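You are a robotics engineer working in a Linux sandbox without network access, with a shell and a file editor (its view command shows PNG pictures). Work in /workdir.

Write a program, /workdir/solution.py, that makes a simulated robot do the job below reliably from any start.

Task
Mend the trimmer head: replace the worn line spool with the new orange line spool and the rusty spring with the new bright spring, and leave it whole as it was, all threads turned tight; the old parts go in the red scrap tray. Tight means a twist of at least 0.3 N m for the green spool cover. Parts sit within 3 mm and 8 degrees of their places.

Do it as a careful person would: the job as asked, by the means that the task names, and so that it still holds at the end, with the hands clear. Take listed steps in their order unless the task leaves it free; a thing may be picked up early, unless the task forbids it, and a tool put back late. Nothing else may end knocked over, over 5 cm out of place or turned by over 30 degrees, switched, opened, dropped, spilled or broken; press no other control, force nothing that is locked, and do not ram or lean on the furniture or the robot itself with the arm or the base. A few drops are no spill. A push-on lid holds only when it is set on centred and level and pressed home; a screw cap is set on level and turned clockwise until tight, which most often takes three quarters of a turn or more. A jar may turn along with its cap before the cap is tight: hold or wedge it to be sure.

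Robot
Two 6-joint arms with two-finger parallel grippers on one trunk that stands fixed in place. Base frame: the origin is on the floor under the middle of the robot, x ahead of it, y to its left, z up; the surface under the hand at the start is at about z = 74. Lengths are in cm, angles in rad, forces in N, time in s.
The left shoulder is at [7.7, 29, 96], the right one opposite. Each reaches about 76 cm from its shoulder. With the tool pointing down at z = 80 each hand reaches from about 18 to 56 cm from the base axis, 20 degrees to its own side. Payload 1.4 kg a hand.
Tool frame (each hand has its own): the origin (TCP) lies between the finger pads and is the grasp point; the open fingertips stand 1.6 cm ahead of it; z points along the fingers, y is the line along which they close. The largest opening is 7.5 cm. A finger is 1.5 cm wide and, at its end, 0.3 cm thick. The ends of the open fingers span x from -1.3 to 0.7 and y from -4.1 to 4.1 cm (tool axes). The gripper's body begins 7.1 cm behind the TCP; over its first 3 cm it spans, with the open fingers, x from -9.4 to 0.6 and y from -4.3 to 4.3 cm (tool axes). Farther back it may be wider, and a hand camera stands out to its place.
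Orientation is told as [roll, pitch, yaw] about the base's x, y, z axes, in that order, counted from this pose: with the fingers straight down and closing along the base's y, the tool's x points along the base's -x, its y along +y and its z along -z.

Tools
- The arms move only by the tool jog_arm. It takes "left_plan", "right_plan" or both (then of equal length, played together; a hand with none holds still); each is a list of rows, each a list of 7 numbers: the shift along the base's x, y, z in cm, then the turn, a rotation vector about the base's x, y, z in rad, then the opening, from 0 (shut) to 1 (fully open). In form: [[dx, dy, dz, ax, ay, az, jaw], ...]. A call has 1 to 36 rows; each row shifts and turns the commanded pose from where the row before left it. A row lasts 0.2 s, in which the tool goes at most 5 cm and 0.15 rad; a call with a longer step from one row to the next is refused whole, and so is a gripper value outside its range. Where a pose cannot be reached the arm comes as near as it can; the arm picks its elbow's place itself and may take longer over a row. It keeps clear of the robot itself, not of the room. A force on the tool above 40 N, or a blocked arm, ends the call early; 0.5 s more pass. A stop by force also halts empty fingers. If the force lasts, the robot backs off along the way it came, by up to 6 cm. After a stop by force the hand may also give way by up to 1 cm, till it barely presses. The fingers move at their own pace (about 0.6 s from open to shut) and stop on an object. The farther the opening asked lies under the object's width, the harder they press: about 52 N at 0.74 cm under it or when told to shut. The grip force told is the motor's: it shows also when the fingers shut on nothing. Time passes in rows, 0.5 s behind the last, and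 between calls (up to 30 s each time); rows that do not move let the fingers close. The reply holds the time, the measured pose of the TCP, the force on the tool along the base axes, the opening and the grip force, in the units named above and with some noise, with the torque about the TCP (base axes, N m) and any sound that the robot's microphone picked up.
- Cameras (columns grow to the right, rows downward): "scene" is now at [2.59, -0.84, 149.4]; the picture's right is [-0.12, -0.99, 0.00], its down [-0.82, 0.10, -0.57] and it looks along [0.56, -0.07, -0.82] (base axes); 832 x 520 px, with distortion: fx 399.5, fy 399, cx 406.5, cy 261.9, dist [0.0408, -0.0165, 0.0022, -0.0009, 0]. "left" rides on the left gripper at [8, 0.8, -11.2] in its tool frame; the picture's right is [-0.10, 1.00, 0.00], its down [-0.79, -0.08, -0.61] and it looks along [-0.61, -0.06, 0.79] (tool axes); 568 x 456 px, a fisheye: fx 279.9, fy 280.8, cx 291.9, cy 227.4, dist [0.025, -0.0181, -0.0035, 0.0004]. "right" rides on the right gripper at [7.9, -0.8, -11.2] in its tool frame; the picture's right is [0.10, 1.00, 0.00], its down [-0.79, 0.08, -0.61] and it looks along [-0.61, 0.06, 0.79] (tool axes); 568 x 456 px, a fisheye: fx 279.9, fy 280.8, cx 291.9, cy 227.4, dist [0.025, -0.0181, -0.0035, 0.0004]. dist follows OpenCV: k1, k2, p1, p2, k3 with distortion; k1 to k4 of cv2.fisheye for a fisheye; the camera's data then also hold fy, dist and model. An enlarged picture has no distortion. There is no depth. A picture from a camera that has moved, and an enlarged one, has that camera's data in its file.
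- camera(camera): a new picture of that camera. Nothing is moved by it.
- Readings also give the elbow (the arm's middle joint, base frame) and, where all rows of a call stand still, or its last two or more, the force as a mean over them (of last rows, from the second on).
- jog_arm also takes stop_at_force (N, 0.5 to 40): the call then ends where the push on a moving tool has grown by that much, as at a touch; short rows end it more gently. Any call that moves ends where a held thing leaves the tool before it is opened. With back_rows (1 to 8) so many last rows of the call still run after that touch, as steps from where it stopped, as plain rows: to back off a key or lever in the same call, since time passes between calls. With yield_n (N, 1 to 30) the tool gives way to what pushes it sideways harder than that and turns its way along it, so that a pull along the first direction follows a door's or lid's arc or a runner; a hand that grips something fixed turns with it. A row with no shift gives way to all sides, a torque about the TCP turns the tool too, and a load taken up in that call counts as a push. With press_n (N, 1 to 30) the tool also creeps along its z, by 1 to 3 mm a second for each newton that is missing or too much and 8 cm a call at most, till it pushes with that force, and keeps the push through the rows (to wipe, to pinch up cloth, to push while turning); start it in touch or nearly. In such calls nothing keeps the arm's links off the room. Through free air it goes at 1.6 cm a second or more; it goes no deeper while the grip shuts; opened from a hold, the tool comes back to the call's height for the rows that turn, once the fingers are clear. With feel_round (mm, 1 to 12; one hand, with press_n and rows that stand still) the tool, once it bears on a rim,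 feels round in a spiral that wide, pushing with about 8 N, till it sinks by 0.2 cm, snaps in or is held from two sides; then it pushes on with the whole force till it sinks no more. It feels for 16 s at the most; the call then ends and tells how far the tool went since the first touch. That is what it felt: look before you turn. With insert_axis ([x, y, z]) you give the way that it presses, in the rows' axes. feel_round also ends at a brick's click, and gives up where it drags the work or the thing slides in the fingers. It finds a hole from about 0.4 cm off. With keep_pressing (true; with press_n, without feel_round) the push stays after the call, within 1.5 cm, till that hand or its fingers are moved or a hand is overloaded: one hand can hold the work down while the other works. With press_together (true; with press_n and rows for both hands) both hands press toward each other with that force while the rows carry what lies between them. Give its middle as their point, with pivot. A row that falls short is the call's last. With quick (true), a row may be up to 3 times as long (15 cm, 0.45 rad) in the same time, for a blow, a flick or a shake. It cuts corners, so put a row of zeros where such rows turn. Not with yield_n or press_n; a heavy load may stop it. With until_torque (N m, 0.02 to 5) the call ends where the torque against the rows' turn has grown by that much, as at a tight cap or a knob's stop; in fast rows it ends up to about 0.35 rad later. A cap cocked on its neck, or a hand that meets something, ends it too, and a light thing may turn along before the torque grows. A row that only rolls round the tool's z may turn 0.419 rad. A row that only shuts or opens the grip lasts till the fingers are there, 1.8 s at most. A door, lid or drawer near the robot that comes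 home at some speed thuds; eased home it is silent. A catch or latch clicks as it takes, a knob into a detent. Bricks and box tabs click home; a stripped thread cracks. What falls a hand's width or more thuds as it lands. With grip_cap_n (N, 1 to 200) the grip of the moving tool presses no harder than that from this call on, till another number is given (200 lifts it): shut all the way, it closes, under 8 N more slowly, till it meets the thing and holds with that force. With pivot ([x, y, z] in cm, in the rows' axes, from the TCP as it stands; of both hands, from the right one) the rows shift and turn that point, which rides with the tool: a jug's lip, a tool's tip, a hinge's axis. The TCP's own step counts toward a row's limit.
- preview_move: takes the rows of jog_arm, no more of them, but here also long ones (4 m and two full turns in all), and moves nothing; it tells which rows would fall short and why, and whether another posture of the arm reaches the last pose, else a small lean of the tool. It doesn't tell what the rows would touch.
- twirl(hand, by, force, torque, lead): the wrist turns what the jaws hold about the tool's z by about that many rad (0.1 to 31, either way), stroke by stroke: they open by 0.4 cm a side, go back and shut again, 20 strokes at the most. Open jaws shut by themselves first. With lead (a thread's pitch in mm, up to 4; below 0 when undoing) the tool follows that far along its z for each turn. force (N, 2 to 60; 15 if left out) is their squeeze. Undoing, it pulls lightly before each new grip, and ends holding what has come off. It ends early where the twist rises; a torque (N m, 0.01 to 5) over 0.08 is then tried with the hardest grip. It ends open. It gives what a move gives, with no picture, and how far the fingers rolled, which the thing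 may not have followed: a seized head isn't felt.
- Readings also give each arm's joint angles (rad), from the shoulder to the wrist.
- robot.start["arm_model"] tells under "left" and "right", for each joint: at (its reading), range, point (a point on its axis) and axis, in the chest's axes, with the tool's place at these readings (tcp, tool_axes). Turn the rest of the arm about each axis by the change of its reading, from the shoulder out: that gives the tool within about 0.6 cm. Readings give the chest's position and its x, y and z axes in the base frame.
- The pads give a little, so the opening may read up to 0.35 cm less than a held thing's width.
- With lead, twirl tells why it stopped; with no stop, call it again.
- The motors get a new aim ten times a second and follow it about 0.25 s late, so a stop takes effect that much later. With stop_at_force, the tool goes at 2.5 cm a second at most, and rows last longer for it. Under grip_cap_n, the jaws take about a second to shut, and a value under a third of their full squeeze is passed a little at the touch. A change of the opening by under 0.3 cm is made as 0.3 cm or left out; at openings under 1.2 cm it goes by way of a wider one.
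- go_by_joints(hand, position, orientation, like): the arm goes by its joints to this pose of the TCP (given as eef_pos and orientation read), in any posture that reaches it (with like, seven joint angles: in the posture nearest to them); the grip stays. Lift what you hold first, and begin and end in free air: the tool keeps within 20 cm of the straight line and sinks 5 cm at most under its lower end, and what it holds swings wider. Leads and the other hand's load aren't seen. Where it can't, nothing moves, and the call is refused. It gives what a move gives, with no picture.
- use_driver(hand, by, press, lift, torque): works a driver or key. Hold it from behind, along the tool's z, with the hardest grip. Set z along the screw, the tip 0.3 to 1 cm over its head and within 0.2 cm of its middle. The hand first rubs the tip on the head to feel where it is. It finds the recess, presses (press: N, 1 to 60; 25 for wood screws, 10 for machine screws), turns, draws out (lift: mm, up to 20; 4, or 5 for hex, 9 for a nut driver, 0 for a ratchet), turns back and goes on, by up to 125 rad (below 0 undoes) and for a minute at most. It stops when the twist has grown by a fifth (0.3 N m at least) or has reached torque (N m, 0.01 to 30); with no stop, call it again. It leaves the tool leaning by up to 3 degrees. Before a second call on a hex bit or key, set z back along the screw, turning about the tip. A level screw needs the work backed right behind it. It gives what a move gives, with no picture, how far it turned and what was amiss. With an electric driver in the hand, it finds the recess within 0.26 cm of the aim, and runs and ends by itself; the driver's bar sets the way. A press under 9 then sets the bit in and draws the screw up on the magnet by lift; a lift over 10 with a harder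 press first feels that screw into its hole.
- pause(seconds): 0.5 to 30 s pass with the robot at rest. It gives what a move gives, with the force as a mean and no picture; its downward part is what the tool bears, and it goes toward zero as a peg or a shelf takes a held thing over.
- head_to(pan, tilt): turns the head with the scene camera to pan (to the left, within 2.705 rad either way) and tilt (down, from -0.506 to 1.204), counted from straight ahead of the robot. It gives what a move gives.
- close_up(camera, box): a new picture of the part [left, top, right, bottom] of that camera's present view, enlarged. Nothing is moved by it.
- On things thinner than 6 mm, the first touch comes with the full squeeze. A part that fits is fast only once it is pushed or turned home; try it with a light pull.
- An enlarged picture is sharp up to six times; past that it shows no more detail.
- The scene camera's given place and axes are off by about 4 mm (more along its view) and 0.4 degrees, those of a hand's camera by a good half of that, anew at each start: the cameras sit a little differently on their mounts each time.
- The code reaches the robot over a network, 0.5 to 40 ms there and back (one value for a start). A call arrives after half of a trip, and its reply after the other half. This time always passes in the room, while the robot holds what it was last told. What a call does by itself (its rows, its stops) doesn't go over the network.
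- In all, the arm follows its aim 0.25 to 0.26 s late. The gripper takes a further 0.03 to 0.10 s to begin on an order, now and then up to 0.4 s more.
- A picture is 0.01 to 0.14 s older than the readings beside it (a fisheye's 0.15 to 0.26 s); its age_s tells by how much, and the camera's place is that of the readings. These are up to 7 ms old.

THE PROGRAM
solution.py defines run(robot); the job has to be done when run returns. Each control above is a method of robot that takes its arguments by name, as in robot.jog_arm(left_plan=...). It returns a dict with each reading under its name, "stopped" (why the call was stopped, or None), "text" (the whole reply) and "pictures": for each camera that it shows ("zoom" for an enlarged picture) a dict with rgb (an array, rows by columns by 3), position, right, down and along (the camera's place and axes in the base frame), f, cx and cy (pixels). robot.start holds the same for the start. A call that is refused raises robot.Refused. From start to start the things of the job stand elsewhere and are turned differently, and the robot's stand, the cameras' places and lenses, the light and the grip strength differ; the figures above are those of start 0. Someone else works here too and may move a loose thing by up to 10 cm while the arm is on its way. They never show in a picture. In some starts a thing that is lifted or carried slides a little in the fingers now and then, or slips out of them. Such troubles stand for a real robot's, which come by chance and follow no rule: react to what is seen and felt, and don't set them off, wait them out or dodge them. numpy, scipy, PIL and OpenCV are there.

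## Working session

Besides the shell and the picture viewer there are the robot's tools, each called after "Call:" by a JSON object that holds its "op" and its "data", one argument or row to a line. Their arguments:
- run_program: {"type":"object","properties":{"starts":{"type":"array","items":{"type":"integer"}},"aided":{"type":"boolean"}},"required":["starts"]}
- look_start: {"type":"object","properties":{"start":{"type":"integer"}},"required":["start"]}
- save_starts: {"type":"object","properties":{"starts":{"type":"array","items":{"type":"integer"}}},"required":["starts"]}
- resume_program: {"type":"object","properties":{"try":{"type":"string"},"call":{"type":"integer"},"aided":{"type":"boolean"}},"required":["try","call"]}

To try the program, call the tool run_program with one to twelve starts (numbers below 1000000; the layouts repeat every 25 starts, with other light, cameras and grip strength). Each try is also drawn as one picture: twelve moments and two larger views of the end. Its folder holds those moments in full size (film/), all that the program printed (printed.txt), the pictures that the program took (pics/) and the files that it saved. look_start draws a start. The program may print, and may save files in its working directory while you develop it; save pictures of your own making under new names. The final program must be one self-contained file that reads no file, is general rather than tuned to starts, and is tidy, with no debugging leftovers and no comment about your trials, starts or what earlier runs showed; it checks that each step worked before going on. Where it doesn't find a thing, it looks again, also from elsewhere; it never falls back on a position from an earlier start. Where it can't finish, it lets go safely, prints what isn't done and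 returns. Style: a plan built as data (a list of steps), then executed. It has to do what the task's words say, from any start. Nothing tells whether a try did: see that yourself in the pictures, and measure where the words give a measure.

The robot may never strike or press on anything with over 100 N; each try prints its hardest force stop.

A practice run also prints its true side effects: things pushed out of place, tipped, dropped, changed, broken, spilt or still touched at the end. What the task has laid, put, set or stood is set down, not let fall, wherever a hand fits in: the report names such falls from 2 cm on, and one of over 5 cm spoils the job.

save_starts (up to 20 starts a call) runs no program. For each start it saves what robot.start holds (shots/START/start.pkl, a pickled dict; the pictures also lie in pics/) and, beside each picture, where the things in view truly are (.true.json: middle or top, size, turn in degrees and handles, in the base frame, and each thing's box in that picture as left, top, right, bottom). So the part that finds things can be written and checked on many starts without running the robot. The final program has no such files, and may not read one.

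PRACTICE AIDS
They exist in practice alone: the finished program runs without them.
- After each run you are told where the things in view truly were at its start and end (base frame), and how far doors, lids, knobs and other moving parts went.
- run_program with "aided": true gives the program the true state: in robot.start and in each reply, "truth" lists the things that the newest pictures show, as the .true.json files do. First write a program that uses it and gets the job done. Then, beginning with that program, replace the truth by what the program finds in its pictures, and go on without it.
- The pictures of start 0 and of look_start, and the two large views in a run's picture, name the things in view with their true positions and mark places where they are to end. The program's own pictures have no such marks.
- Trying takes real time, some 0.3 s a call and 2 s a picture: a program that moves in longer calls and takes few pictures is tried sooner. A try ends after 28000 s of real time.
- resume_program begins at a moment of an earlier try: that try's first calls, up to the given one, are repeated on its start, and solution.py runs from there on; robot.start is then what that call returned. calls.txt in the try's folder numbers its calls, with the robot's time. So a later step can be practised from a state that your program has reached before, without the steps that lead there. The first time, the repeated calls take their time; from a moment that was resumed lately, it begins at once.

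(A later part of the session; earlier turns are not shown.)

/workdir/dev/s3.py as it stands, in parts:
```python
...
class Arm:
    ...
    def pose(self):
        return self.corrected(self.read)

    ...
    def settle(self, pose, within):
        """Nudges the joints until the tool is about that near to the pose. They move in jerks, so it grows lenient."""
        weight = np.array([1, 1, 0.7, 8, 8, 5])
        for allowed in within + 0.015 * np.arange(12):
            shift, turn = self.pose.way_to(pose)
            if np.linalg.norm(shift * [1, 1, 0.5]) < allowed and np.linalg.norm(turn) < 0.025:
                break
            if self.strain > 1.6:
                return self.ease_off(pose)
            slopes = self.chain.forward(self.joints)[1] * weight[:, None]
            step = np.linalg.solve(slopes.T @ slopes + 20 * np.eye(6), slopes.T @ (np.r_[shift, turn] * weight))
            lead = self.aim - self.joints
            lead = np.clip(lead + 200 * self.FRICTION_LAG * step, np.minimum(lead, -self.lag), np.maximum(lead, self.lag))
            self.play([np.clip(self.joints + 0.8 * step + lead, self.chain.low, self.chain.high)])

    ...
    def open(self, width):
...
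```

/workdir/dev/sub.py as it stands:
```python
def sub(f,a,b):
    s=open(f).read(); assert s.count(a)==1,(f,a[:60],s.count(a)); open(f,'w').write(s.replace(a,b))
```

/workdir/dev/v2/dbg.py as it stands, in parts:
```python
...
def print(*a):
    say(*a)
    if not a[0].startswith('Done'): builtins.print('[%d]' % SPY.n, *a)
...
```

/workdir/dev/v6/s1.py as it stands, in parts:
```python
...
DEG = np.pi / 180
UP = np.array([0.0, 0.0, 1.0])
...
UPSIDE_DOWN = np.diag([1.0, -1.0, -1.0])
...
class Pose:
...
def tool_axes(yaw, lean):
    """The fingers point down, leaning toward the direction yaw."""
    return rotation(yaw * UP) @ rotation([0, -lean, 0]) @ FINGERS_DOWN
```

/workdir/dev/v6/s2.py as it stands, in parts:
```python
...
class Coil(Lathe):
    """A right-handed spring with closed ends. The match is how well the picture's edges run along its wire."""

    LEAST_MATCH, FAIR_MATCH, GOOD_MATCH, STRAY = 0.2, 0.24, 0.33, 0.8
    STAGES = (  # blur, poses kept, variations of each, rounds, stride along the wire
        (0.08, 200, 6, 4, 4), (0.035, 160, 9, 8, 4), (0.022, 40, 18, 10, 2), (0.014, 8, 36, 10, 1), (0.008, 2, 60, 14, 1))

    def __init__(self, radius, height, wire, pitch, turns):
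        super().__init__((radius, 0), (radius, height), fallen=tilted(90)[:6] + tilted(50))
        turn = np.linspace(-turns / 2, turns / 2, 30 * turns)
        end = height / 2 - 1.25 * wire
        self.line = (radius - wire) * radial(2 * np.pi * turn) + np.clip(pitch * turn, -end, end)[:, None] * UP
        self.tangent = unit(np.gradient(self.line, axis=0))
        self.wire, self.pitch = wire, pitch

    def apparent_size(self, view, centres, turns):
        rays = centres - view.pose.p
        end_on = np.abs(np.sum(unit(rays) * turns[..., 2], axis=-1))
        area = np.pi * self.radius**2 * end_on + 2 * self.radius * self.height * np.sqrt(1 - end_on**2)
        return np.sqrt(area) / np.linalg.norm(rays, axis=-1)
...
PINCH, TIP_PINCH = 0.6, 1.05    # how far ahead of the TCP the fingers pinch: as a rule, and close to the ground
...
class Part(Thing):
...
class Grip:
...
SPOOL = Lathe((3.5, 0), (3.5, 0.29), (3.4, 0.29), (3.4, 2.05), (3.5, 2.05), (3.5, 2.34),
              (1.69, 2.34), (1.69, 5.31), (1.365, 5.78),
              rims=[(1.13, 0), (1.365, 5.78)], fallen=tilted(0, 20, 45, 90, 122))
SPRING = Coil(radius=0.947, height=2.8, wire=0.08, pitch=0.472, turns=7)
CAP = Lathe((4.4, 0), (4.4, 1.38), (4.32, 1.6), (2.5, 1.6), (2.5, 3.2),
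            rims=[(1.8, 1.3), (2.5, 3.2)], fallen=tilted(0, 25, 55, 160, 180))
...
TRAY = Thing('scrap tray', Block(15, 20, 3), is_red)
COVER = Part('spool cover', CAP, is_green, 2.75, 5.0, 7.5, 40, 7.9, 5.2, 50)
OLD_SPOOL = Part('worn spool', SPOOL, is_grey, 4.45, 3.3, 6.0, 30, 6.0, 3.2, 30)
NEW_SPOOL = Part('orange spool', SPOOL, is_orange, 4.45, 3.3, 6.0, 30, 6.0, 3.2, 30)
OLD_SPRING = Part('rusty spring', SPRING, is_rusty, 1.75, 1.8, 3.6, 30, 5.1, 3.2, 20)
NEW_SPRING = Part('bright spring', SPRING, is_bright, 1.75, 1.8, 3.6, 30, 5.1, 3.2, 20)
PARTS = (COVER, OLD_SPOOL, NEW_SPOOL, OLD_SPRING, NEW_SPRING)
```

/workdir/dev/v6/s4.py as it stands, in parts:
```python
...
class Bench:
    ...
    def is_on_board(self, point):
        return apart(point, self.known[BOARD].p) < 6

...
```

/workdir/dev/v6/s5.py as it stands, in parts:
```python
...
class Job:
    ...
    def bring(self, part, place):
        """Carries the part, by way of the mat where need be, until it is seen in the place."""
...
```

```bash
cd /workdir/dev && sed -n 1,270p s5.py
```

```text
# ---------------------------------------------------------------- handling

HOVER = 4.5             # height over a grasp from which the hand looks
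ATTEMPTS = 6
TIGHT = 0.45            # N m beyond the twist of free running, which leaves room for the reading's error
COLLAR = COVER.grip(23)
BY_THE_RIM = [Grip(COVER, Pose([0, side * 4.25, 0.5], UPSIDE_DOWN @ tool_axes(0, lean * DEG)) @ Pose(-TIP_PINCH * UP), 0.35, 3)
              for lean in (20, 30, 10, 40, 0) for side in (-1, 1)]
BENEATH = {NEW_SPOOL: NEW_SPRING, COVER: NEW_SPOOL}


@dataclass(frozen=True)
class Route:
    """One carry. The part's poses at its two ends are spun to suit the arm."""

    arm: Arm
    grip: Grip
    first: Pose
    last: Pose


class Job:
    def __init__(self, robot):
        self.bench = Bench(robot)
        self.known = self.bench.known
        self.arms = [Arm(robot, 'left'), Arm(robot, 'right')]
        self.wary = False       # whether the present step has met with trouble
        self.in_vain = []       # the tool's poses in which the part now wanted could not be gripped

    # ------------------------------------------------------------ getting about

    def travel(self, arm, goal, lowest=0):
        """Up, across and down, no higher than it takes to clear what stands between."""
        points, part = hand_points(max(arm.width, 0)), arm.load and arm.load.part
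        if part:
            points = np.vstack([points, arm.load.tool.local(part.shape.skin)])
        floor, ceiling = self.bench.table + lowest, self.bench.table + 18
        for level in np.arange(np.clip(min(arm.pose.p[2], goal.p[2]), floor, ceiling), ceiling + 0.1, 0.5):
            start, end = (pose.raised(max(0, level - pose.p[2])) for pose in (arm.pose, goal))
            swept = np.vstack([pose.place(points) for pose in arm.swing(start, end, np.linspace(0, 1, 40))])
            if not self.bench.blocked(swept, 1.5, but=part):
                break
        for pose, pace, path in ((start, 0.8, Pose.line_to), (end, 3.0, arm.swing), (goal, 1.2, Pose.line_to)):
            if not arm.pose.is_near(pose, 0.4, 0.05):
                arm.go(pose, pace, path)

    def park(self):
        for arm in self.arms:
            if np.linalg.norm(arm.pose.p - arm.parking.p) > 2:
                self.travel(arm, arm.parking, lowest=11)

    def nearest_first(self, point):
        return sorted(self.arms, key=lambda arm: apart(point, arm.base))

    # ------------------------------------------------------------ looking

    def views(self):
        """Pictures of the table: straight ahead, with the head turned, then from each hand held over it."""
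        for pan in (0.0, 0.3, -0.3):
            yield self.bench.camera, self.bench.overview(pan)
        for arm in self.arms:
            for yaw in np.sign(arm.base[1]) * np.array([20, -15, -50]) * DEG:
                point = arm.base + 40 * radial(yaw) + (self.bench.table + 20) * UP
                self.travel(arm, Pose(point, tool_axes(yaw, 0)))
                yield arm.camera, arm.camera.picture()
            self.park()

    def find(self, *things):
        """Looks, with the arms out of the way, where these things are now."""
        for thing in things:
            self.park()
            if not self.bench.confirm(thing):
                if not any(self.bench.search(camera, view, thing) for camera, view in self.views()):
                    raise Trouble(f'the {thing.name} is not to be seen')
        self.park()

    def examine(self, part):
        """One view of a part that may have fallen can mislead, so a hand looks at it from above as well."""
        middle = Pose(part.middle(self.known[part]))
        for lean, arm in product((-10, 5, 20, 40), self.nearest_first(middle.p)):
            pointing = part.grip(lean, pinch=part.shape.radius + 5)
            stance = self.stance(arm, pointing, middle)
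            if stance:
                arm.open(Arm.WIDEST)
                self.travel(arm, stance @ pointing.tool)
                with suppress(Trouble):
                    if self.bench.is_on_board(middle.p):
                        self.take_bearings(arm)
                    self.bench.inspect(arm.camera, part, self.known[part], part.shape.FAIR_MATCH)
                return self.park()

    def seen_frame(self, arm, view, landmark):
        """What carries poses near the landmark from where they are known to where the hand sees them."""
        seen = landmark.fit(view, self.known[landmark], slack=1.2)
        if not seen:
            raise Trouble(f'the {arm.name} hand does not see the {landmark.name} where it was')
        return seen @ self.known[landmark].inverse()

    def take_bearings(self, arm):
        """Corrects the arm's readings by how its camera sees the board; gives that view."""
        view = arm.camera.close_up(self.known[BOARD].p + 2 * UP, 10)
        correction = self.seen_frame(arm, view, BOARD).inverse()
        arm.correct(correction @ arm.pose)
        view.pose = correction @ view.pose
        return view

    def sight(self, arm, part, guess, slack, tilt=0.1):
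        """The guess, moved to where the hand's camera shows the part."""
        view = arm.camera.close_up(part.middle(guess), part.shape.radius + 2.5 + slack)
        for shift in (np.zeros(3), *1.5 * slack * circle(6)):
            seen = part.fit(view, Pose(guess.p + shift, guess.R), slack, tilt)
            if seen:
                return guess.aligned(seen)
        raise Trouble(f'the {arm.name} hand does not see the {part.name} where it was')

    def feel_load(self, arm):
        if not arm.has(arm.load):
            raise Trouble(f'the {arm.load.part.name} has slipped from the grip')

    def check_load(self, arm):
        """Sees how the load sits between the fingers, which let it slide and tip in one plane."""
        self.feel_load(arm)
        meant = arm.load.tool.inverse()
        seen = self.sight(arm, arm.load.part, arm.pose @ meant, slack=0.5)
        seen = arm.pose.inverse() @ seen
        tipped = rotation(meant.way_to(seen)[1] * [0, 1, 0])
        arm.load = replace(arm.load, tool=Pose(seen.p, tipped @ meant.R).inverse())

    # ------------------------------------------------------------ choosing how to hold

    def stance(self, arm, grip, pose, tip=0, tight=False):
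        """The pose, spun (and tipped by so many degrees) so that the arm can hold the part there; or None."""
        bearing = arm.chain.bearing(pose.p)
        easy = tool_axes(bearing, 20 * DEG)
        pose = Pose().spun(np.arctan2(pose.R[1, 2], pose.R[0, 2]) if pose.tilt > DEG else bearing).aligned(pose)
        tipped = grip.part.resting(np.zeros(3), rotation([0, tip * DEG, 0]))
        options = sorted((pose.spun(k * 15 * DEG) @ tipped for k in range(24)),
                         key=lambda option: -np.sum((option @ grip.tool).R * easy))[:15]
        for tried in self.in_vain:
            options = [option for option in options if not tried.is_near(option @ grip.tool, 3, 18 * DEG)]
        for spare, margin in ((0, 0.1), (0, -0.1), (0, -0.3)) if tight else ((2, 0.3), (0, 0.3)):
            points = hand_points(*np.linspace(grip.width, grip.opening + spare, 4))
            for option in list(options):
                tool = option @ grip.tool
                if not self.bench.blocked(tool.place(points), margin - 0.05 * np.minimum(points[:, 2], 0), grip.part):
                    if arm.can_reach(tool.raised(HOVER), tool):
                        return option
                    options.remove(option)
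        return None

    def route(self, grips, pose, goals, tips=(0,), tight=False):
        """A way to take the part from the pose to one of the goals in one of the grips, or None."""
        begun = []
        for grip, arm, side in product(grips, self.nearest_first(self.known[BOARD].p), grips[0].part.alike(pose)):
            grip = grip.narrowed() if tight else grip
            first = self.stance(arm, grip, side, tight=tight)
            if first:
                begun.append((arm, grip, first))
                for goal in goals:
                    last = self.stance(arm, grip, goal, tips[0])
                    if last:
                        return Route(arm, grip, first, last)
        for tip, (arm, grip, first), goal in product(tips[1:], begun, goals):
            last = self.stance(arm, grip, goal, tip)
            if last:
                return Route(arm, grip, first, last)
        return None

    def choices(self, part, place):
        """Where a carry toward the place may end, with its grips, goals and tips; the most direct first."""
        def laid(spots):
            return [part.resting(spot.p, rotation(np.pi / 2 * radial(heading * DEG)))
                    for spot in spots[:3] for heading in (-90, -45, -135, 0, 180)]

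        tilt, goals = self.known[part].tilt, self.bench.spots(part, place)[:6]
        usual, other = part.usual_grips(), part.awkward_grips()
        yield place, usual, goals, [0]
        if place == 'tray':
            yield place, other, laid(goals) if tilt > 45 * DEG else goals, [0]
        stops = list(islice((spot for spot in self.bench.spots(part, 'mat') if self.route(usual, spot, goals)), 5))
        yield 'mat', other, stops, sorted(range(-part.steady, part.steady + 1, 10), key=abs) if tilt > DEG else [0]
        if tilt > DEG and part is not COVER:
            yield 'mat', other, laid(stops), [0]
        elif tilt > 90 * DEG:
            between = [Pose([36, 0, self.bench.table + 20], rotation([side * np.pi / 2, 0, 0])) for side in (-1, 1)]
            yield 'other hand', BY_THE_RIM, between, [0]

    def next_leg(self, part, place):
        for tight in (False, True):
            for stop, grips, goals, tips in self.choices(part, place):
                route = self.route(grips, self.known[part], goals, tips, tight)
                if route:
                    return stop, route
        if self.in_vain:
            self.in_vain.clear()
            return self.next_leg(part, place)
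        raise Trouble(f'no hand can take the {part.name} from where it is to the {place}')

    # ------------------------------------------------------------ taking up and setting down

    def grasp(self, arm, grip, pose, back):
        """Comes to the part from the direction back, looking twice on the way, and shuts the fingers on it."""
        seated = self.bench.place_of(grip.part) == 'head'
        self.in_vain.append(pose @ grip.tool)
        arm.open(grip.opening)
        self.travel(arm, Pose(HOVER * back) @ pose @ grip.tool)
        for slack, height in ((1.0, 2.2), (0.4, 0)):
            if seated or self.bench.is_on_board(pose.p) and arm.pose.R[2, 2] < -0.6:
                self.take_bearings(arm)
            if not seated:
                pose = self.sight(arm, grip.part, pose, slack)
            upper, lower = (Pose(k * back) @ pose @ grip.tool for k in (height + 2, height))
            if apart(arm.pose.p, upper.p) > 0.4 + 0.2 * height:
                arm.go(upper, pace=0.7)
            arm.go(lower, pace=0.6)
        arm.settle(pose @ grip.tool, 0.1)
        arm.shut(grip)
        self.in_vain.clear()

    def pick(self, arm, grip, pose):
        back = self.bench.way_out(grip, pose)
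        self.grasp(arm, grip, pose, back)
        arm.go(Pose(3 * back) @ arm.pose, pace=0.35)
        arm.load = grip

    def hand_over(self, giver, pose):
        """Rights the upturned cover: it is held out to the other hand, which sets it down by its collar."""
        taker, axis = next(arm for arm in self.arms if arm is not giver), pose.R[:, 2]
        self.travel(giver, pose @ giver.load.tool)
        self.known[COVER], stance = pose, self.stance(taker, COLLAR, pose)
        if not stance:
            raise Trouble('the hands cannot meet')
        self.grasp(taker, COLLAR, stance, 1.5 * axis)
        taker.load = COLLAR
        giver.open(giver.load.opening)
        giver.go(Pose(-HOVER * axis) @ giver.pose, pace=0.8)
        self.travel(giver, giver.parking)
        self.set_aside(taker)

    def release(self, arm, spot):
        self.feel_load(arm)
        self.known[arm.load.part] = spot
        arm.open(arm.load.opening)
        arm.go(arm.pose.raised(HOVER), pace=0.8)

    def insert(self, arm, seat):
        """Lines the load up over the head and lowers it into its seat."""
        part = arm.load.part
        over = seat.raised(part.entry - part.seat + 0.5)
        self.travel(arm, (over @ arm.load.tool).raised(1.8))
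        for attempt in range(ATTEMPTS):
            for _ in range(4):
                self.take_bearings(arm)
                self.check_load(arm)
                shift, turn = arm.pose.way_to(over @ arm.load.tool)
                near = np.linalg.norm(shift * [1, 1, 0.5]) < 0.25 and np.linalg.norm(turn) < 0.04
                if not near:
                    arm.go(over @ arm.load.tool, pace=0.4)
                arm.settle(over @ arm.load.tool, 0.07)
                if near:
                    break
            arm.slide((seat @ arm.load.tool).raised(-0.4 - 0.3 * attempt), pace=0.3)
            if arm.pose.p[2] - (seat @ arm.load.tool).p[2] < 0.3:
                return self.release(arm, seat)
            arm.slide((over @ arm.load.tool).raised(1), pace=0.5)
        raise Trouble(f'the {part.name} does not go into its seat')

    def set_down(self, arm, spot, place):
        """Looks at the spot once more, and lowers the load until it is borne."""
        self.travel(arm, (spot @ arm.load.tool).raised(HOVER))
```

```bash
cd /workdir/dev && sed -n 271,520p s5.py; cat dbg.py
```

```text
        self.check_load(arm)
        view, tool = arm.camera.picture(), spot @ arm.load.tool
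        if place == 'tray':
            tool = self.seen_frame(arm, view, TRAY) @ tool
        elif not self.is_bare(view, arm, spot):
            self.bench.bare &= apart(self.bench.cells, spot.p) > 3
            raise Trouble(f'something is in the way of the {arm.load.part.name}')
        arm.go(tool.raised(1.2), pace=1.0)
        arm.settle(tool.raised(1.2), 0.2)
        self.lower(arm, tool, 3)
        self.release(arm, spot)

    @staticmethod
    def is_bare(view, arm, spot):
        shape = arm.load.part.shape
        points = np.vstack([spot.p + r * circle(int(8 * r)) for r in np.arange(0.5, shape.radius + 1.5, 0.7)])
        rays = arm.pose.local(points[:, None] + (view.pose.p - points)[:, None] * np.linspace(0, 1, 40)[:, None])
        fingers = Block(2, arm.width + 2, 1.6, floor=-8)
        hidden = (shape.holds(arm.load.tool.place(rays), 0.5) | fingers.holds(rays, 0.7)).any(axis=1)
        colours = view.sample(points[None], blurred(view.rgb, 2))[0]
        return np.sum((is_mat(colours) < 0.3) & colours.any(axis=1) & ~hidden) < 6

    @staticmethod
    def lower(arm, tool, deepest):
        """Lowers the tool to this pose and on, until what it holds stops it."""
        for depth in np.arange(0.6, deepest, 0.7):
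            arm.slide(tool.raised(-depth), pace=0.3)
            if arm.pose.p[2] > tool.p[2] - depth + 0.45:
                return
        raise Trouble(f'the {arm.load.part.name} meets nothing to stand on')

    def set_aside(self, arm):
        part = arm.load.part
        for spot in self.bench.spots(part, 'mat'):
            last = self.stance(arm, arm.load, spot)
            if last:
                return self.set_down(arm, last, 'mat')
        self.put_straight_down(arm)

    def beneath_hand(self, arm):
        point = arm.pose.p * [1, 1, 0]
        return Pose(point).raised(self.bench.support(arm.load.part, point))

    def put_straight_down(self, arm):
        self.lower(arm, arm.pose, arm.pose.p[2] - self.bench.table + 1)
        self.release(arm, self.beneath_hand(arm))

    def let_go(self, put_down=set_aside):
        """Sets down what the hands still carry, opens them and takes them away."""
        for arm in self.arms:
            arm.rest()
            arm.relax()
            if arm.load and arm.has(arm.load):
                put_down(self, arm)
            elif arm.jaw == 0:
                if arm.load:
                    self.known[arm.load.part] = self.beneath_hand(arm)
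                arm.open(max(arm.width, 0) + 2)
        self.park()

    # ------------------------------------------------------------ turning the cover

    def collar_pose(self, arm, height, yaw):
        head = self.known[BOARD].p
        return Pose(head).raised(height).spun(arm.chain.bearing(head) + yaw) @ COLLAR.tool

    def reach_over_cover(self):
        """Brings the nearer hand over the head; gives its arm, and how far it can turn to either side."""
        arm = self.nearest_first(self.known[BOARD].p)[0]
        arm.open(COLLAR.opening)
        self.travel(arm, self.collar_pose(arm, COVER.seat + HOVER, 0))
        self.take_bearings(arm)
        arm.go(self.collar_pose(arm, COVER.seat + 2.5, 0), pace=1.0)
        for span in np.arange(72, 10, -6) * DEG:
            ends = [self.collar_pose(arm, COVER.seat, yaw) for yaw in (-span, span)]
            if all(arm.can_reach(end.raised(HOVER), end) and
                   not self.bench.blocked(end.place(hand_points(COLLAR.opening)), 0.5, COVER) for end in ends):
                return arm, span
        raise Trouble('the head is out of reach')

    def take_collar(self, arm, height, yaw):
        """Goes round above the cover with open fingers and grips it; gives the height at which it is seen."""
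        arm.go(self.collar_pose(arm, height + 2, yaw))
        height = self.cover_height(arm, height)
        if apart(arm.pose.p, self.collar_pose(arm, height, yaw).p) > 0.6:
            arm.go(self.collar_pose(arm, height + 2, yaw), pace=0.7)
        arm.go(self.collar_pose(arm, height, yaw), pace=0.7)
        arm.settle(self.collar_pose(arm, height, yaw), 0.12)
        arm.shut(COLLAR)
        return height

    @staticmethod
    def leave_collar(arm):
        arm.open(COLLAR.opening)
        arm.go(arm.pose.raised(2), pace=0.8)

    def cover_height(self, arm, height):
        head = Pose(self.known[BOARD].p)
        cover = COVER.fit(self.take_bearings(arm), head.raised(height), slack=0.5, tilt=0.05)
        if not cover or apart(cover.p, head.p) > 0.7 or cover.tilt > 8 * DEG:
            raise Trouble('the cover does not sit square on the head')
        return cover.p[2] - head.p[2]

    def turn_cover(self, arm, yaw, rise):
        """Turns the held cover to this yaw with a light pull or push; gives the twist that is felt."""
        pinch = Pose(PINCH * UP)
        start = arm.pose @ pinch
        end = Pose(start.p, self.collar_pose(arm, 0, yaw).R)
        turn = start.way_to(end)[1][2]
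        shares = np.linspace(0, 1, int(abs(turn) / (4 * DEG)) + 2)[1:]
        arm.follow([pose.raised(rise) @ pinch.inverse() for pose in start.line_to(end, shares)])
        if not arm.has(COLLAR):
            raise Trouble('the fingers have slipped off the cover')
        return -np.sign(turn) * arm.torque[2]

    def unscrew(self):
        """Turns the cover, stroke by stroke, until it lifts off, and sets it aside."""
        self.park()
        self.bench.overview()
        arm, span = self.reach_over_cover()
        height = COVER_HOME
        for stroke in range(int(4 * np.pi / span)):
            height = self.take_collar(arm, height, -span)
            gripped_at = arm.pose.p[2]
            for yaw in np.linspace(-span, span, 7)[1:]:
                twist = self.turn_cover(arm, yaw, rise=0.4)
                if arm.pose.p[2] > gripped_at + 0.6 or (stroke and twist > 0.6):
                    break
            turned = arm.pose
            arm.slide(turned.raised(1.5), pace=0.3)
            if arm.pose.p[2] > gripped_at + 0.9:
                arm.load = COLLAR
                arm.go(turned.raised(gripped_at + HOVER - turned.p[2]), pace=0.4)
                return self.set_aside(arm)
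            self.leave_collar(arm)
        raise Trouble('the cover does not come off')

    # ------------------------------------------------------------ the steps

    def survey(self):
        view = self.bench.overview()
        self.bench.map_worktop()
        self.find(BOARD)
        self.bench.map_clutter(view)
        self.find(TRAY, COVER, NEW_SPOOL, NEW_SPRING)
        for part in (OLD_SPOOL, OLD_SPRING):
            self.known[part] = self.bench.seat_of(part)

    def take_off_cover(self):
        self.find(COVER)
        if self.bench.place_of(COVER) == 'head':
            self.unscrew()
        self.bring(COVER, 'mat')

    def bring(self, part, place):
        """Carries the part, by way of the mat where need be, until it is seen in the place."""
        for _ in range(ATTEMPTS):
            self.find(*[TRAY] * (place == 'tray'), part)
            if self.bench.place_of(part) == place:
                return
            if place == 'head' and part in BENEATH and self.bench.place_of(part) == 'mat':
                self.bring(BENEATH[part], place)
            self.find(*[other for other in PARTS if other is not part and self.bench.place_of(other) == 'mat'])
            self.bench.overview()
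            if self.wary and self.bench.place_of(part) != 'head':
                self.examine(part)
            stop, route = self.next_leg(part, place)
            self.pick(route.arm, route.grip, route.first)
            if stop == 'head':
                self.insert(route.arm, route.last)
            elif stop == 'other hand':
                self.hand_over(route.arm, route.last)
            else:
                self.set_down(route.arm, route.last, stop)
        raise Trouble(f'the {part.name} is not yet in its place')

    def screw_cover_on(self):
        self.bring(COVER, 'head')
        arm, span = self.reach_over_cover()
        height, felt = COVER.seat, [0.2]
        for _ in range(int(4 * np.pi / span)):
            height = self.take_collar(arm, height, span)
            yaw, gain = span, 0
            while yaw > -span + DEG and gain < TIGHT:
                yaw = max(-span, yaw - (12 if gain < 0.1 else 4) * DEG)
                felt.append(self.turn_cover(arm, yaw, rise=-0.3))
                gain = felt[-1] - np.clip(np.median(felt), 0.1, 0.3)
            self.leave_collar(arm)
            if gain >= TIGHT:
                if self.cover_height(arm, height) < COVER_HOME + 0.25:
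                    return
                self.unscrew()
                raise Trouble('the cover bound before it was home')
        raise Trouble('the cover does not get tight')

    def check_all(self):
        for part, place in ((OLD_SPOOL, 'tray'), (OLD_SPRING, 'tray')):
            self.bring(part, place)
        self.find(COVER)
        if self.bench.place_of(COVER) != 'head':
            raise Trouble('the cover is not on the head')


# ---------------------------------------------------------------- the plan

PLAN = [
    ('find the head, the tray and the new parts', Job.survey),
    ('unscrew the cover and set it aside', Job.take_off_cover),
    ('put the worn spool in the scrap tray', Job.bring, OLD_SPOOL, 'tray'),
    ('put the rusty spring in the scrap tray', Job.bring, OLD_SPRING, 'tray'),
    ('set the bright spring on its post', Job.bring, NEW_SPRING, 'head'),
    ('set the orange spool over the spring', Job.bring, NEW_SPOOL, 'head'),
    ('set the cover on and screw it tight', Job.screw_cover_on),
    ('take the hands away and look the work over', Job.check_all),
]


def carry_out(job, title, step, *arguments):
    """Each step begins by looking how things stand, so after trouble it is simply taken again."""
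    for attempt in range(ATTEMPTS):
        job.wary = attempt > 0
        try:
            job.let_go()
            step(job, *arguments)
            return True
        except (Trouble, job.bench.robot.Refused) as trouble:
            print(f'Trouble in "{title}": {trouble}')
    return False


def run(robot):
    job = Job(robot)
    for number, entry in enumerate(PLAN):
        if not carry_out(job, *entry):
            for put_down in (Job.set_aside, Job.put_straight_down):
                with suppress(Trouble, robot.Refused):
                    job.let_go(put_down)
            print('Not done: ' + '; '.join(title for title, *_ in PLAN[number:]))
            return
        print('Done: ' + entry[0])


# ======== development layer
import pickle, time, traceback
np.set_printoptions(precision=2, suppress=True, linewidth=220)
NAMES = {'spool cover': 'green spool cover', 'worn spool': 'worn line spool', 'orange spool': 'orange line spool', 'rusty spring': 'rusty spring', 'bright spring': 'bright spring', 'scrap tray': 'red scrap tray'}
class Spy:
    def __init__(s, robot):
        s._r = robot; s.start = robot.start; s.Refused = robot.Refused; s.n = 0; s.t = 0; s.truth = {}; s.pics = 0; s.log = []; s.t0 = time.time()
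    def __getattr__(s, name):
        def call(**kw):
            r = getattr(s._r, name)(**kw)
            if name == 'preview_move': return r
            s.n += 1; s.t = r.get('t', s.t); s.last = r
            if r.get('pictures'): s.pics += 1; s.picn = s.n
            if 'truth' in r: s.truth = {t['name']: t for t in r['truth']}
            ex = {k: v for k, v in r.items() if not k.startswith(('left', 'right', 'chest', 'head', 't', 'pictures', 'stop')) and 'times' not in k}
            ex = [l for l in r['text'].split('\n') if not l.startswith(('left_', 'right_', 'chest', 'head', 't:', 'left joints', 'right joints')) and 'times;' not in l and '.png' not in l]
            if ex and not r.get('pictures'): say('  EXTRA', ex)
            if r.get('stopped'): say('  STOP', r['stopped'][:70].replace(';', ','), r.get('left_width'), r.get('right_width'), {k[:8]: (v.get('centre'), v.get('tilt')) for k, v in s.truth.items() if k in NAMES.values()})
            return r
        return call
LOG = open('log.txt', 'w')
import builtins
def say(*a): builtins.print('[%d %.0fs]' % (SPY.n, SPY.t), *a, file=LOG, flush=True)
def print(*a):
    say(*a)
    if not a[0].startswith('Done'): builtins.print('[%d]' % SPY.n, *a)
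def tru(th):
    t = SPY.truth.get(NAMES.get(th.name)); return (t['centre'], t['yaw'], t['tilt']) if t else ''
def wrap(cls, name, after=None, before=None):
    f = getattr(cls, name)
    def g(*a, **k):
        if before: before(*a, **k)
        r = f(*a, **k)
        if after: after(r, *a, **k)
        return r
    setattr(cls, name, g)
def fitted(r, shape, view, colour, guess, slack, tilt):
    th = [t for t in (*PARTS, BOARD, TRAY) if t.shape is shape and t.colour is colour][0]
    if tilt > 0.2 and r[1] < shape.LEAST_MATCH: return
    SPY.log.append(dict(n=SPY.picn, k=SPY.pics, thing=th.name, view=(view.pose.p, view.pose.R), guess=(guess.p, guess.R), slack=slack, tilt=tilt, fit=(r[0].p, r[0].R), match=r[1], truth=tru(th)))
    say('   fit#%d' % SPY.pics, 'S' if view.pose.p[2] > 130 else 'H', th.name[:12], 'm%.2f' % r[1], th.middle(r[0]), 'd', r[0].p - guess.p, 'ax', np.degrees(r[0].R[:2, 2]).round(1), tru(th))
wrap(Solid, 'fit', fitted); wrap(Coil, 'fit', fitted)
def held(arm): return (arm.load.part.middle(arm.pose @ arm.load.tool.inverse()), tru(arm.load.part), 'w', arm.width) if arm.load else ()
def lean(R): return round(np.degrees(np.arctan2(R[0, 2], -R[2, 2])), 1) if abs(R[2, 1]) < 0.7 else 'ends'
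wrap(Job, 'next_leg', lambda r, job, part, place: say('LEG', part.name, r[0], r[1].arm.name, 'lean', lean(r[1].grip.tool.R), 'open', r[1].grip.opening, r[1].first.p, round(r[1].first.tilt / DEG), r[1].last.p, round(r[1].last.tilt / DEG), 'z', (r[1].first @ r[1].grip.tool).R[:, 2], (r[1].last @ r[1].grip.tool).R[:, 2]))
wrap(Job, 'check_load', lambda r, job, arm: say('  hold', arm.load.tool.p, 'lean', lean(arm.load.tool.R), arm.width))
wrap(Arm, 'shut', lambda r, arm, grip: say('  grip', arm.pose.p, arm.width, tru(grip.part)))
wrap(Job, 'release', None, lambda job, arm, spot: say('  release', *held(arm)))
wrap(Job, 'reach_over_cover', lambda r, job: say('  span', r[1] / DEG))
wrap(Bench, 'record', lambda r, b, view, thing, pose: say('  SEEN', thing.name, thing.middle(b.known[thing]), round(b.known[thing].tilt / DEG), tru(thing)))
wrap(Arm, 'slide', lambda r, arm, pose, pace, *a: pace <= 0.3 and say('  slid, short by', arm.pose.p - pose.p, *held(arm)), lambda arm, pose, pace, *a: pace <= 0.3 and arm.load and say('  slide from', *held(arm)))
TW = []
wrap(Job, 'turn_cover', lambda r, job, arm, yaw, rise: TW.append('%.2f' % r))
def flush(arm, *a):
    if TW: say('  twists', ' '.join(TW), arm.pose.p, tru(COVER)); TW.clear()
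wrap(Arm, 'open', None, flush); wrap(Job, 'travel', None, lambda job, arm, goal, **k: flush(arm))
MOVES = []
import sys
def played(r, arm, aims, still_rows=1, **k):
    f = sys._getframe(2); names = []
    while f and len(names) < 4:
        if f.f_code.co_name not in ('g', '<lambda>'): names.append(f.f_code.co_name)
        f = f.f_back
    MOVES.append(dict(n=SPY.n, t=SPY.t, arm=arm.name, by=names, aims=np.array(aims), aim=arm.aim.copy(), q=arm.joints.copy(), lag=arm.lag.copy(), p=arm.pose.p, read=arm.read.p, w=arm.width, T=arm.torque, F=SPY.last[arm.name + '_contact_force'], truth={k: (v.get('centre'), v.get('yaw'), v.get('tilt')) for k, v in SPY.truth.items() if k in NAMES.values()}))
wrap(Arm, 'play', played); wrap(Arm, 'rest', lambda r, arm: played(r, arm, []))
N0 = [0]
def off(arm, pose): s, t = pose.way_to(arm.pose); return '%s %.1f' % (s, np.linalg.norm(t) / DEG)
def before_settle(arm, pose, within): N0[:] = SPY.n, off(arm, pose)
wrap(Arm, 'settle', lambda r, arm, pose, within: say('  settle', N0[1], '->', off(arm, pose), 'in', SPY.n - N0[0]), before_settle)
_run = run
def run(robot):
    global SPY
    SPY = Spy(robot)
    try: _run(SPY)
    except Exception: traceback.print_exc(file=__import__('sys').stdout)
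    finally:
        pickle.dump(SPY.log, open('fits.pkl', 'wb')); pickle.dump(MOVES, open('moves.pkl', 'wb')); print('real %.0fs, cpu %.0fs, pics %d' % (time.time() - SPY.t0, time.process_time(), SPY.pics))
```

```bash
cd /workdir/dev && cat s1.py s2.py s3.py s4.py s5.py > /tmp/all.py && awk 'length>120 {print FILENAME": "FNR": "length}' s1.py s2.py s3.py s4.py s5.py; python3 - <<'E'
import ast, re, collections
src=open('/tmp/all.py').read()
t=ast.parse(src)
words=collections.Counter(re.findall(r'[A-Za-z_][A-Za-z_0-9]*', re.sub(r'""".*?"""|#.*?$', '', src, flags=re.S|re.M)))
names=set()
for n in ast.walk(t):
    if isinstance(n,(ast.FunctionDef,ast.ClassDef)): names.add(n.name)
    elif isinstance(n,ast.Name) and isinstance(n.ctx,ast.Store): names.add(n.id)
    elif isinstance(n,ast.Attribute) and isinstance(n.ctx,ast.Store): names.add(n.attr)
    elif isinstance(n,ast.alias): names.add((n.asname or n.name))
print([n for n in names if words[n]<2])
# unused args / locals
for f in ast.walk(t):
    if isinstance(f,ast.FunctionDef):
        loads={n.id for n in ast.walk(f) if isinstance(n,ast.Name) and isinstance(n.ctx,ast.Load)}
        st={n.id for n in ast.walk(f) if isinstance(n,ast.Name) and isinstance(n.ctx,ast.Store)}|{a.arg for a in f.args.args}
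        u=st-loads-{'_','self'}
        if u: print(f.name,u)
E
```

```text
s2.py: 303: 122
s3.py: 186: 122
s5.py: 7: 127
['__matmul__']
credence {'pose', 'view'}
edges {'eye'}
```

```bash
cd /workdir/dev && PYTHONPATH=. python3 - <<'E'
from sub import sub
sub('s2.py', """    STAGES = (  # blur, poses kept, variations of each, rounds, stride along the wire
        (0.08, 200, 6, 4, 4), (0.035, 160, 9, 8, 4), (0.022, 40, 18, 10, 2), (0.014, 8, 36, 10, 1), (0.008, 2, 60, 14, 1))
""", """    STAGES = (  # blur, poses kept, variations of each, rounds, stride along the wire
        (0.08, 200, 6, 4, 4),
        (0.035, 160, 9, 8, 4),
        (0.022, 40, 18, 10, 2),
        (0.014, 8, 36, 10, 1),
        (0.008, 2, 60, 14, 1),
    )
""")
sub('s3.py', """            lead = np.clip(lead + 200 * self.FRICTION_LAG * step, np.minimum(lead, -self.lag), np.maximum(lead, self.lag))
""", """            least, most = np.minimum(lead, -self.lag), np.maximum(lead, self.lag)
            lead = np.clip(lead + 200 * self.FRICTION_LAG * step, least, most)
""")
sub('s5.py', """BY_THE_RIM = [Grip(COVER, Pose([0, side * 4.25, 0.5], UPSIDE_DOWN @ tool_axes(0, lean * DEG)) @ Pose(-TIP_PINCH * UP), 0.35, 3)
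              for lean in (20, 30, 10, 40, 0) for side in (-1, 1)]
BENEATH = {NEW_SPOOL: NEW_SPRING, COVER: NEW_SPOOL}
""", """ON_THE_RIM = [Pose([0, side * 4.25, 0.5], UPSIDE_DOWN @ tool_axes(0, lean * DEG))
              for lean in (20, 30, 10, 40, 0) for side in (-1, 1)]
BY_THE_RIM = [Grip(COVER, pinch @ Pose(-TIP_PINCH * UP), width=0.35, opening=3) for pinch in ON_THE_RIM]
BENEATH = {NEW_SPOOL: NEW_SPRING, COVER: NEW_SPOOL}     # what has to sit in the head before each part goes in
""")
sub('s5.py', """            if seated or self.bench.is_on_board(pose.p) and arm.pose.R[2, 2] < -0.6:
""", """            looking_down = arm.pose.R[2, 2] < -0.6
            if seated or (looking_down and self.bench.is_on_board(pose.p)):
""")
sub('s5.py', """        for part, place in ((OLD_SPOOL, 'tray'), (OLD_SPRING, 'tray')):
            self.bring(part, place)
""", """        for part in (OLD_SPOOL, OLD_SPRING):
            self.bring(part, 'tray')
""")
sub('s2.py', """COVER = Part('spool cover', CAP, is_green, 2.75, 5.0, 7.5, 40, 7.9, 5.2, 50)
OLD_SPOOL = Part('worn spool', SPOOL, is_grey, 4.45, 3.3, 6.0, 30, 6.0, 3.2, 30)
NEW_SPOOL = Part('orange spool', SPOOL, is_orange, 4.45, 3.3, 6.0, 30, 6.0, 3.2, 30)
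OLD_SPRING = Part('rusty spring', SPRING, is_rusty, 1.75, 1.8, 3.6, 30, 5.1, 3.2, 20)
NEW_SPRING = Part('bright spring', SPRING, is_bright, 1.75, 1.8, 3.6, 30, 5.1, 3.2, 20)
""", """COVER = Part('spool cover', CAP, is_green,
             grip_height=2.75, grip_width=5.0, opening=7.5, squeeze=40, entry=7.9, seat=5.2, steady=50)
OLD_SPOOL = Part('worn spool', SPOOL, is_grey,
                 grip_height=4.45, grip_width=3.3, opening=6.0, squeeze=30, entry=6.0, seat=3.2, steady=30)
OLD_SPRING = Part('rusty spring', SPRING, is_rusty,
                  grip_height=1.75, grip_width=1.8, opening=3.6, squeeze=30, entry=5.1, seat=3.2, steady=20)
NEW_SPOOL = replace(OLD_SPOOL, name='orange spool', colour=is_orange)
NEW_SPRING = replace(OLD_SPRING, name='bright spring', colour=is_bright)
""")
E
./mk.sh s1.py s2.py s3.py s4.py s5.py; cd /workdir; awk 'length>120' solution.py; python3 -c "
import solution as s; print(s.NEW_SPOOL.name, s.NEW_SPOOL.seat, s.NEW_SPRING.name, len(s.BY_THE_RIM), s.NEW_SPOOL is s.OLD_SPOOL, s.NEW_SPOOL == s.OLD_SPOOL)"; grep -n -i -E "truth|pickle|open\(.*['\"]|trial|debug|start [0-9]|earlier" solution.py; wc solution.py; tail -5 solution.py | cat -A | tail -3; mkdir -p dev/v7 && cp dev/s[1-5].py dev/v7/
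```

```text
orange spool 3.2 bright spring 10 False False
449:        """A search from coarse to fine that keeps the best of many trial poses. It needs an enlarged picture."""
939:        trials = [(guess.R, slack, tilt, enough, 1.0), (guess.aligned(Pose()).R, 1.2, tilt, enough, 1.0)]
940:        trials += [(axes, shape.STRAY, 0.3, shape.FAIR_MATCH, 0.8) for axes in shape.fallen]
942:        for axes, slack, tilt, needed, odds in trials:
 1561  8508 73773 solution.py
            print('Not done: ' + '; '.join(title for title, *_ in PLAN[number:]))$
            return$
        print('Done: ' + entry[0])$
```

```bash
cd /workdir/dev && sed -i 's/keeps the best of many trial poses/keeps the best of many varied poses/' s2.py && sed -i 's/\btrials\b/cases/g' s4.py && ./mk.sh s1.py s2.py s3.py s4.py s5.py && cp s[1-5].py v7/ && cd /workdir && python3 -c "import solution" && grep -n "cases" solution.py && grep -n -B3 -A2 "^# -----" solution.py | head -80; md5sum solution.py
```

```text
939:        cases = [(guess.R, slack, tilt, enough, 1.0), (guess.aligned(Pose()).R, 1.2, tilt, enough, 1.0)]
940:        cases += [(axes, shape.STRAY, 0.3, shape.FAIR_MATCH, 0.8) for axes in shape.fallen]
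942:        for axes, slack, tilt, needed, odds in cases:
29-    pass
30-
31-
32:# ---------------------------------------------------------------- geometry
33-
34-def unit(v):
--
109-    return rotation(yaw * UP) @ rotation([0, -lean, 0]) @ FINGERS_DOWN
110-
111-
112:# ---------------------------------------------------------------- cameras and colours
113-
114-class View:
--
242-    return not is_rusty(wire)
243-
244-
245:# ---------------------------------------------------------------- shapes and how they are fitted
246-
247-def edge_offsets(view, pixels, normals, reach, border):
--
485-        return middle @ Pose(-self.height / 2 * UP), score.max() * coloured
486-
487-
488:# ---------------------------------------------------------------- the things of the job
489-
490-TABLE_HEIGHT = 74.0             # roughly; it is measured on the board
--
583-PARTS = (COVER, OLD_SPOOL, NEW_SPOOL, OLD_SPRING, NEW_SPRING)
584-
585-
586:# ---------------------------------------------------------------- the arms
587-
588-class Chain:
--
802-    return np.array([*fingers, *body, *camera])
803-
804-
805:# ---------------------------------------------------------------- what is on the table
806-
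807-CELL = 0.25
--
1047-        return [Pose(p) for p in points[usable][np.argsort(cost[usable])[:25]]]
1048-
1049-
1050:# ---------------------------------------------------------------- handling
1051-
1052-HOVER = 4.5             # height over a grasp from which the hand looks
--
1522-            raise Trouble('the cover is not on the head')
1523-
1524-
1525:# ---------------------------------------------------------------- the plan
1526-
1527-PLAN = [
79247c75166ff0ee62a31a3ec32d51e8  solution.py
```

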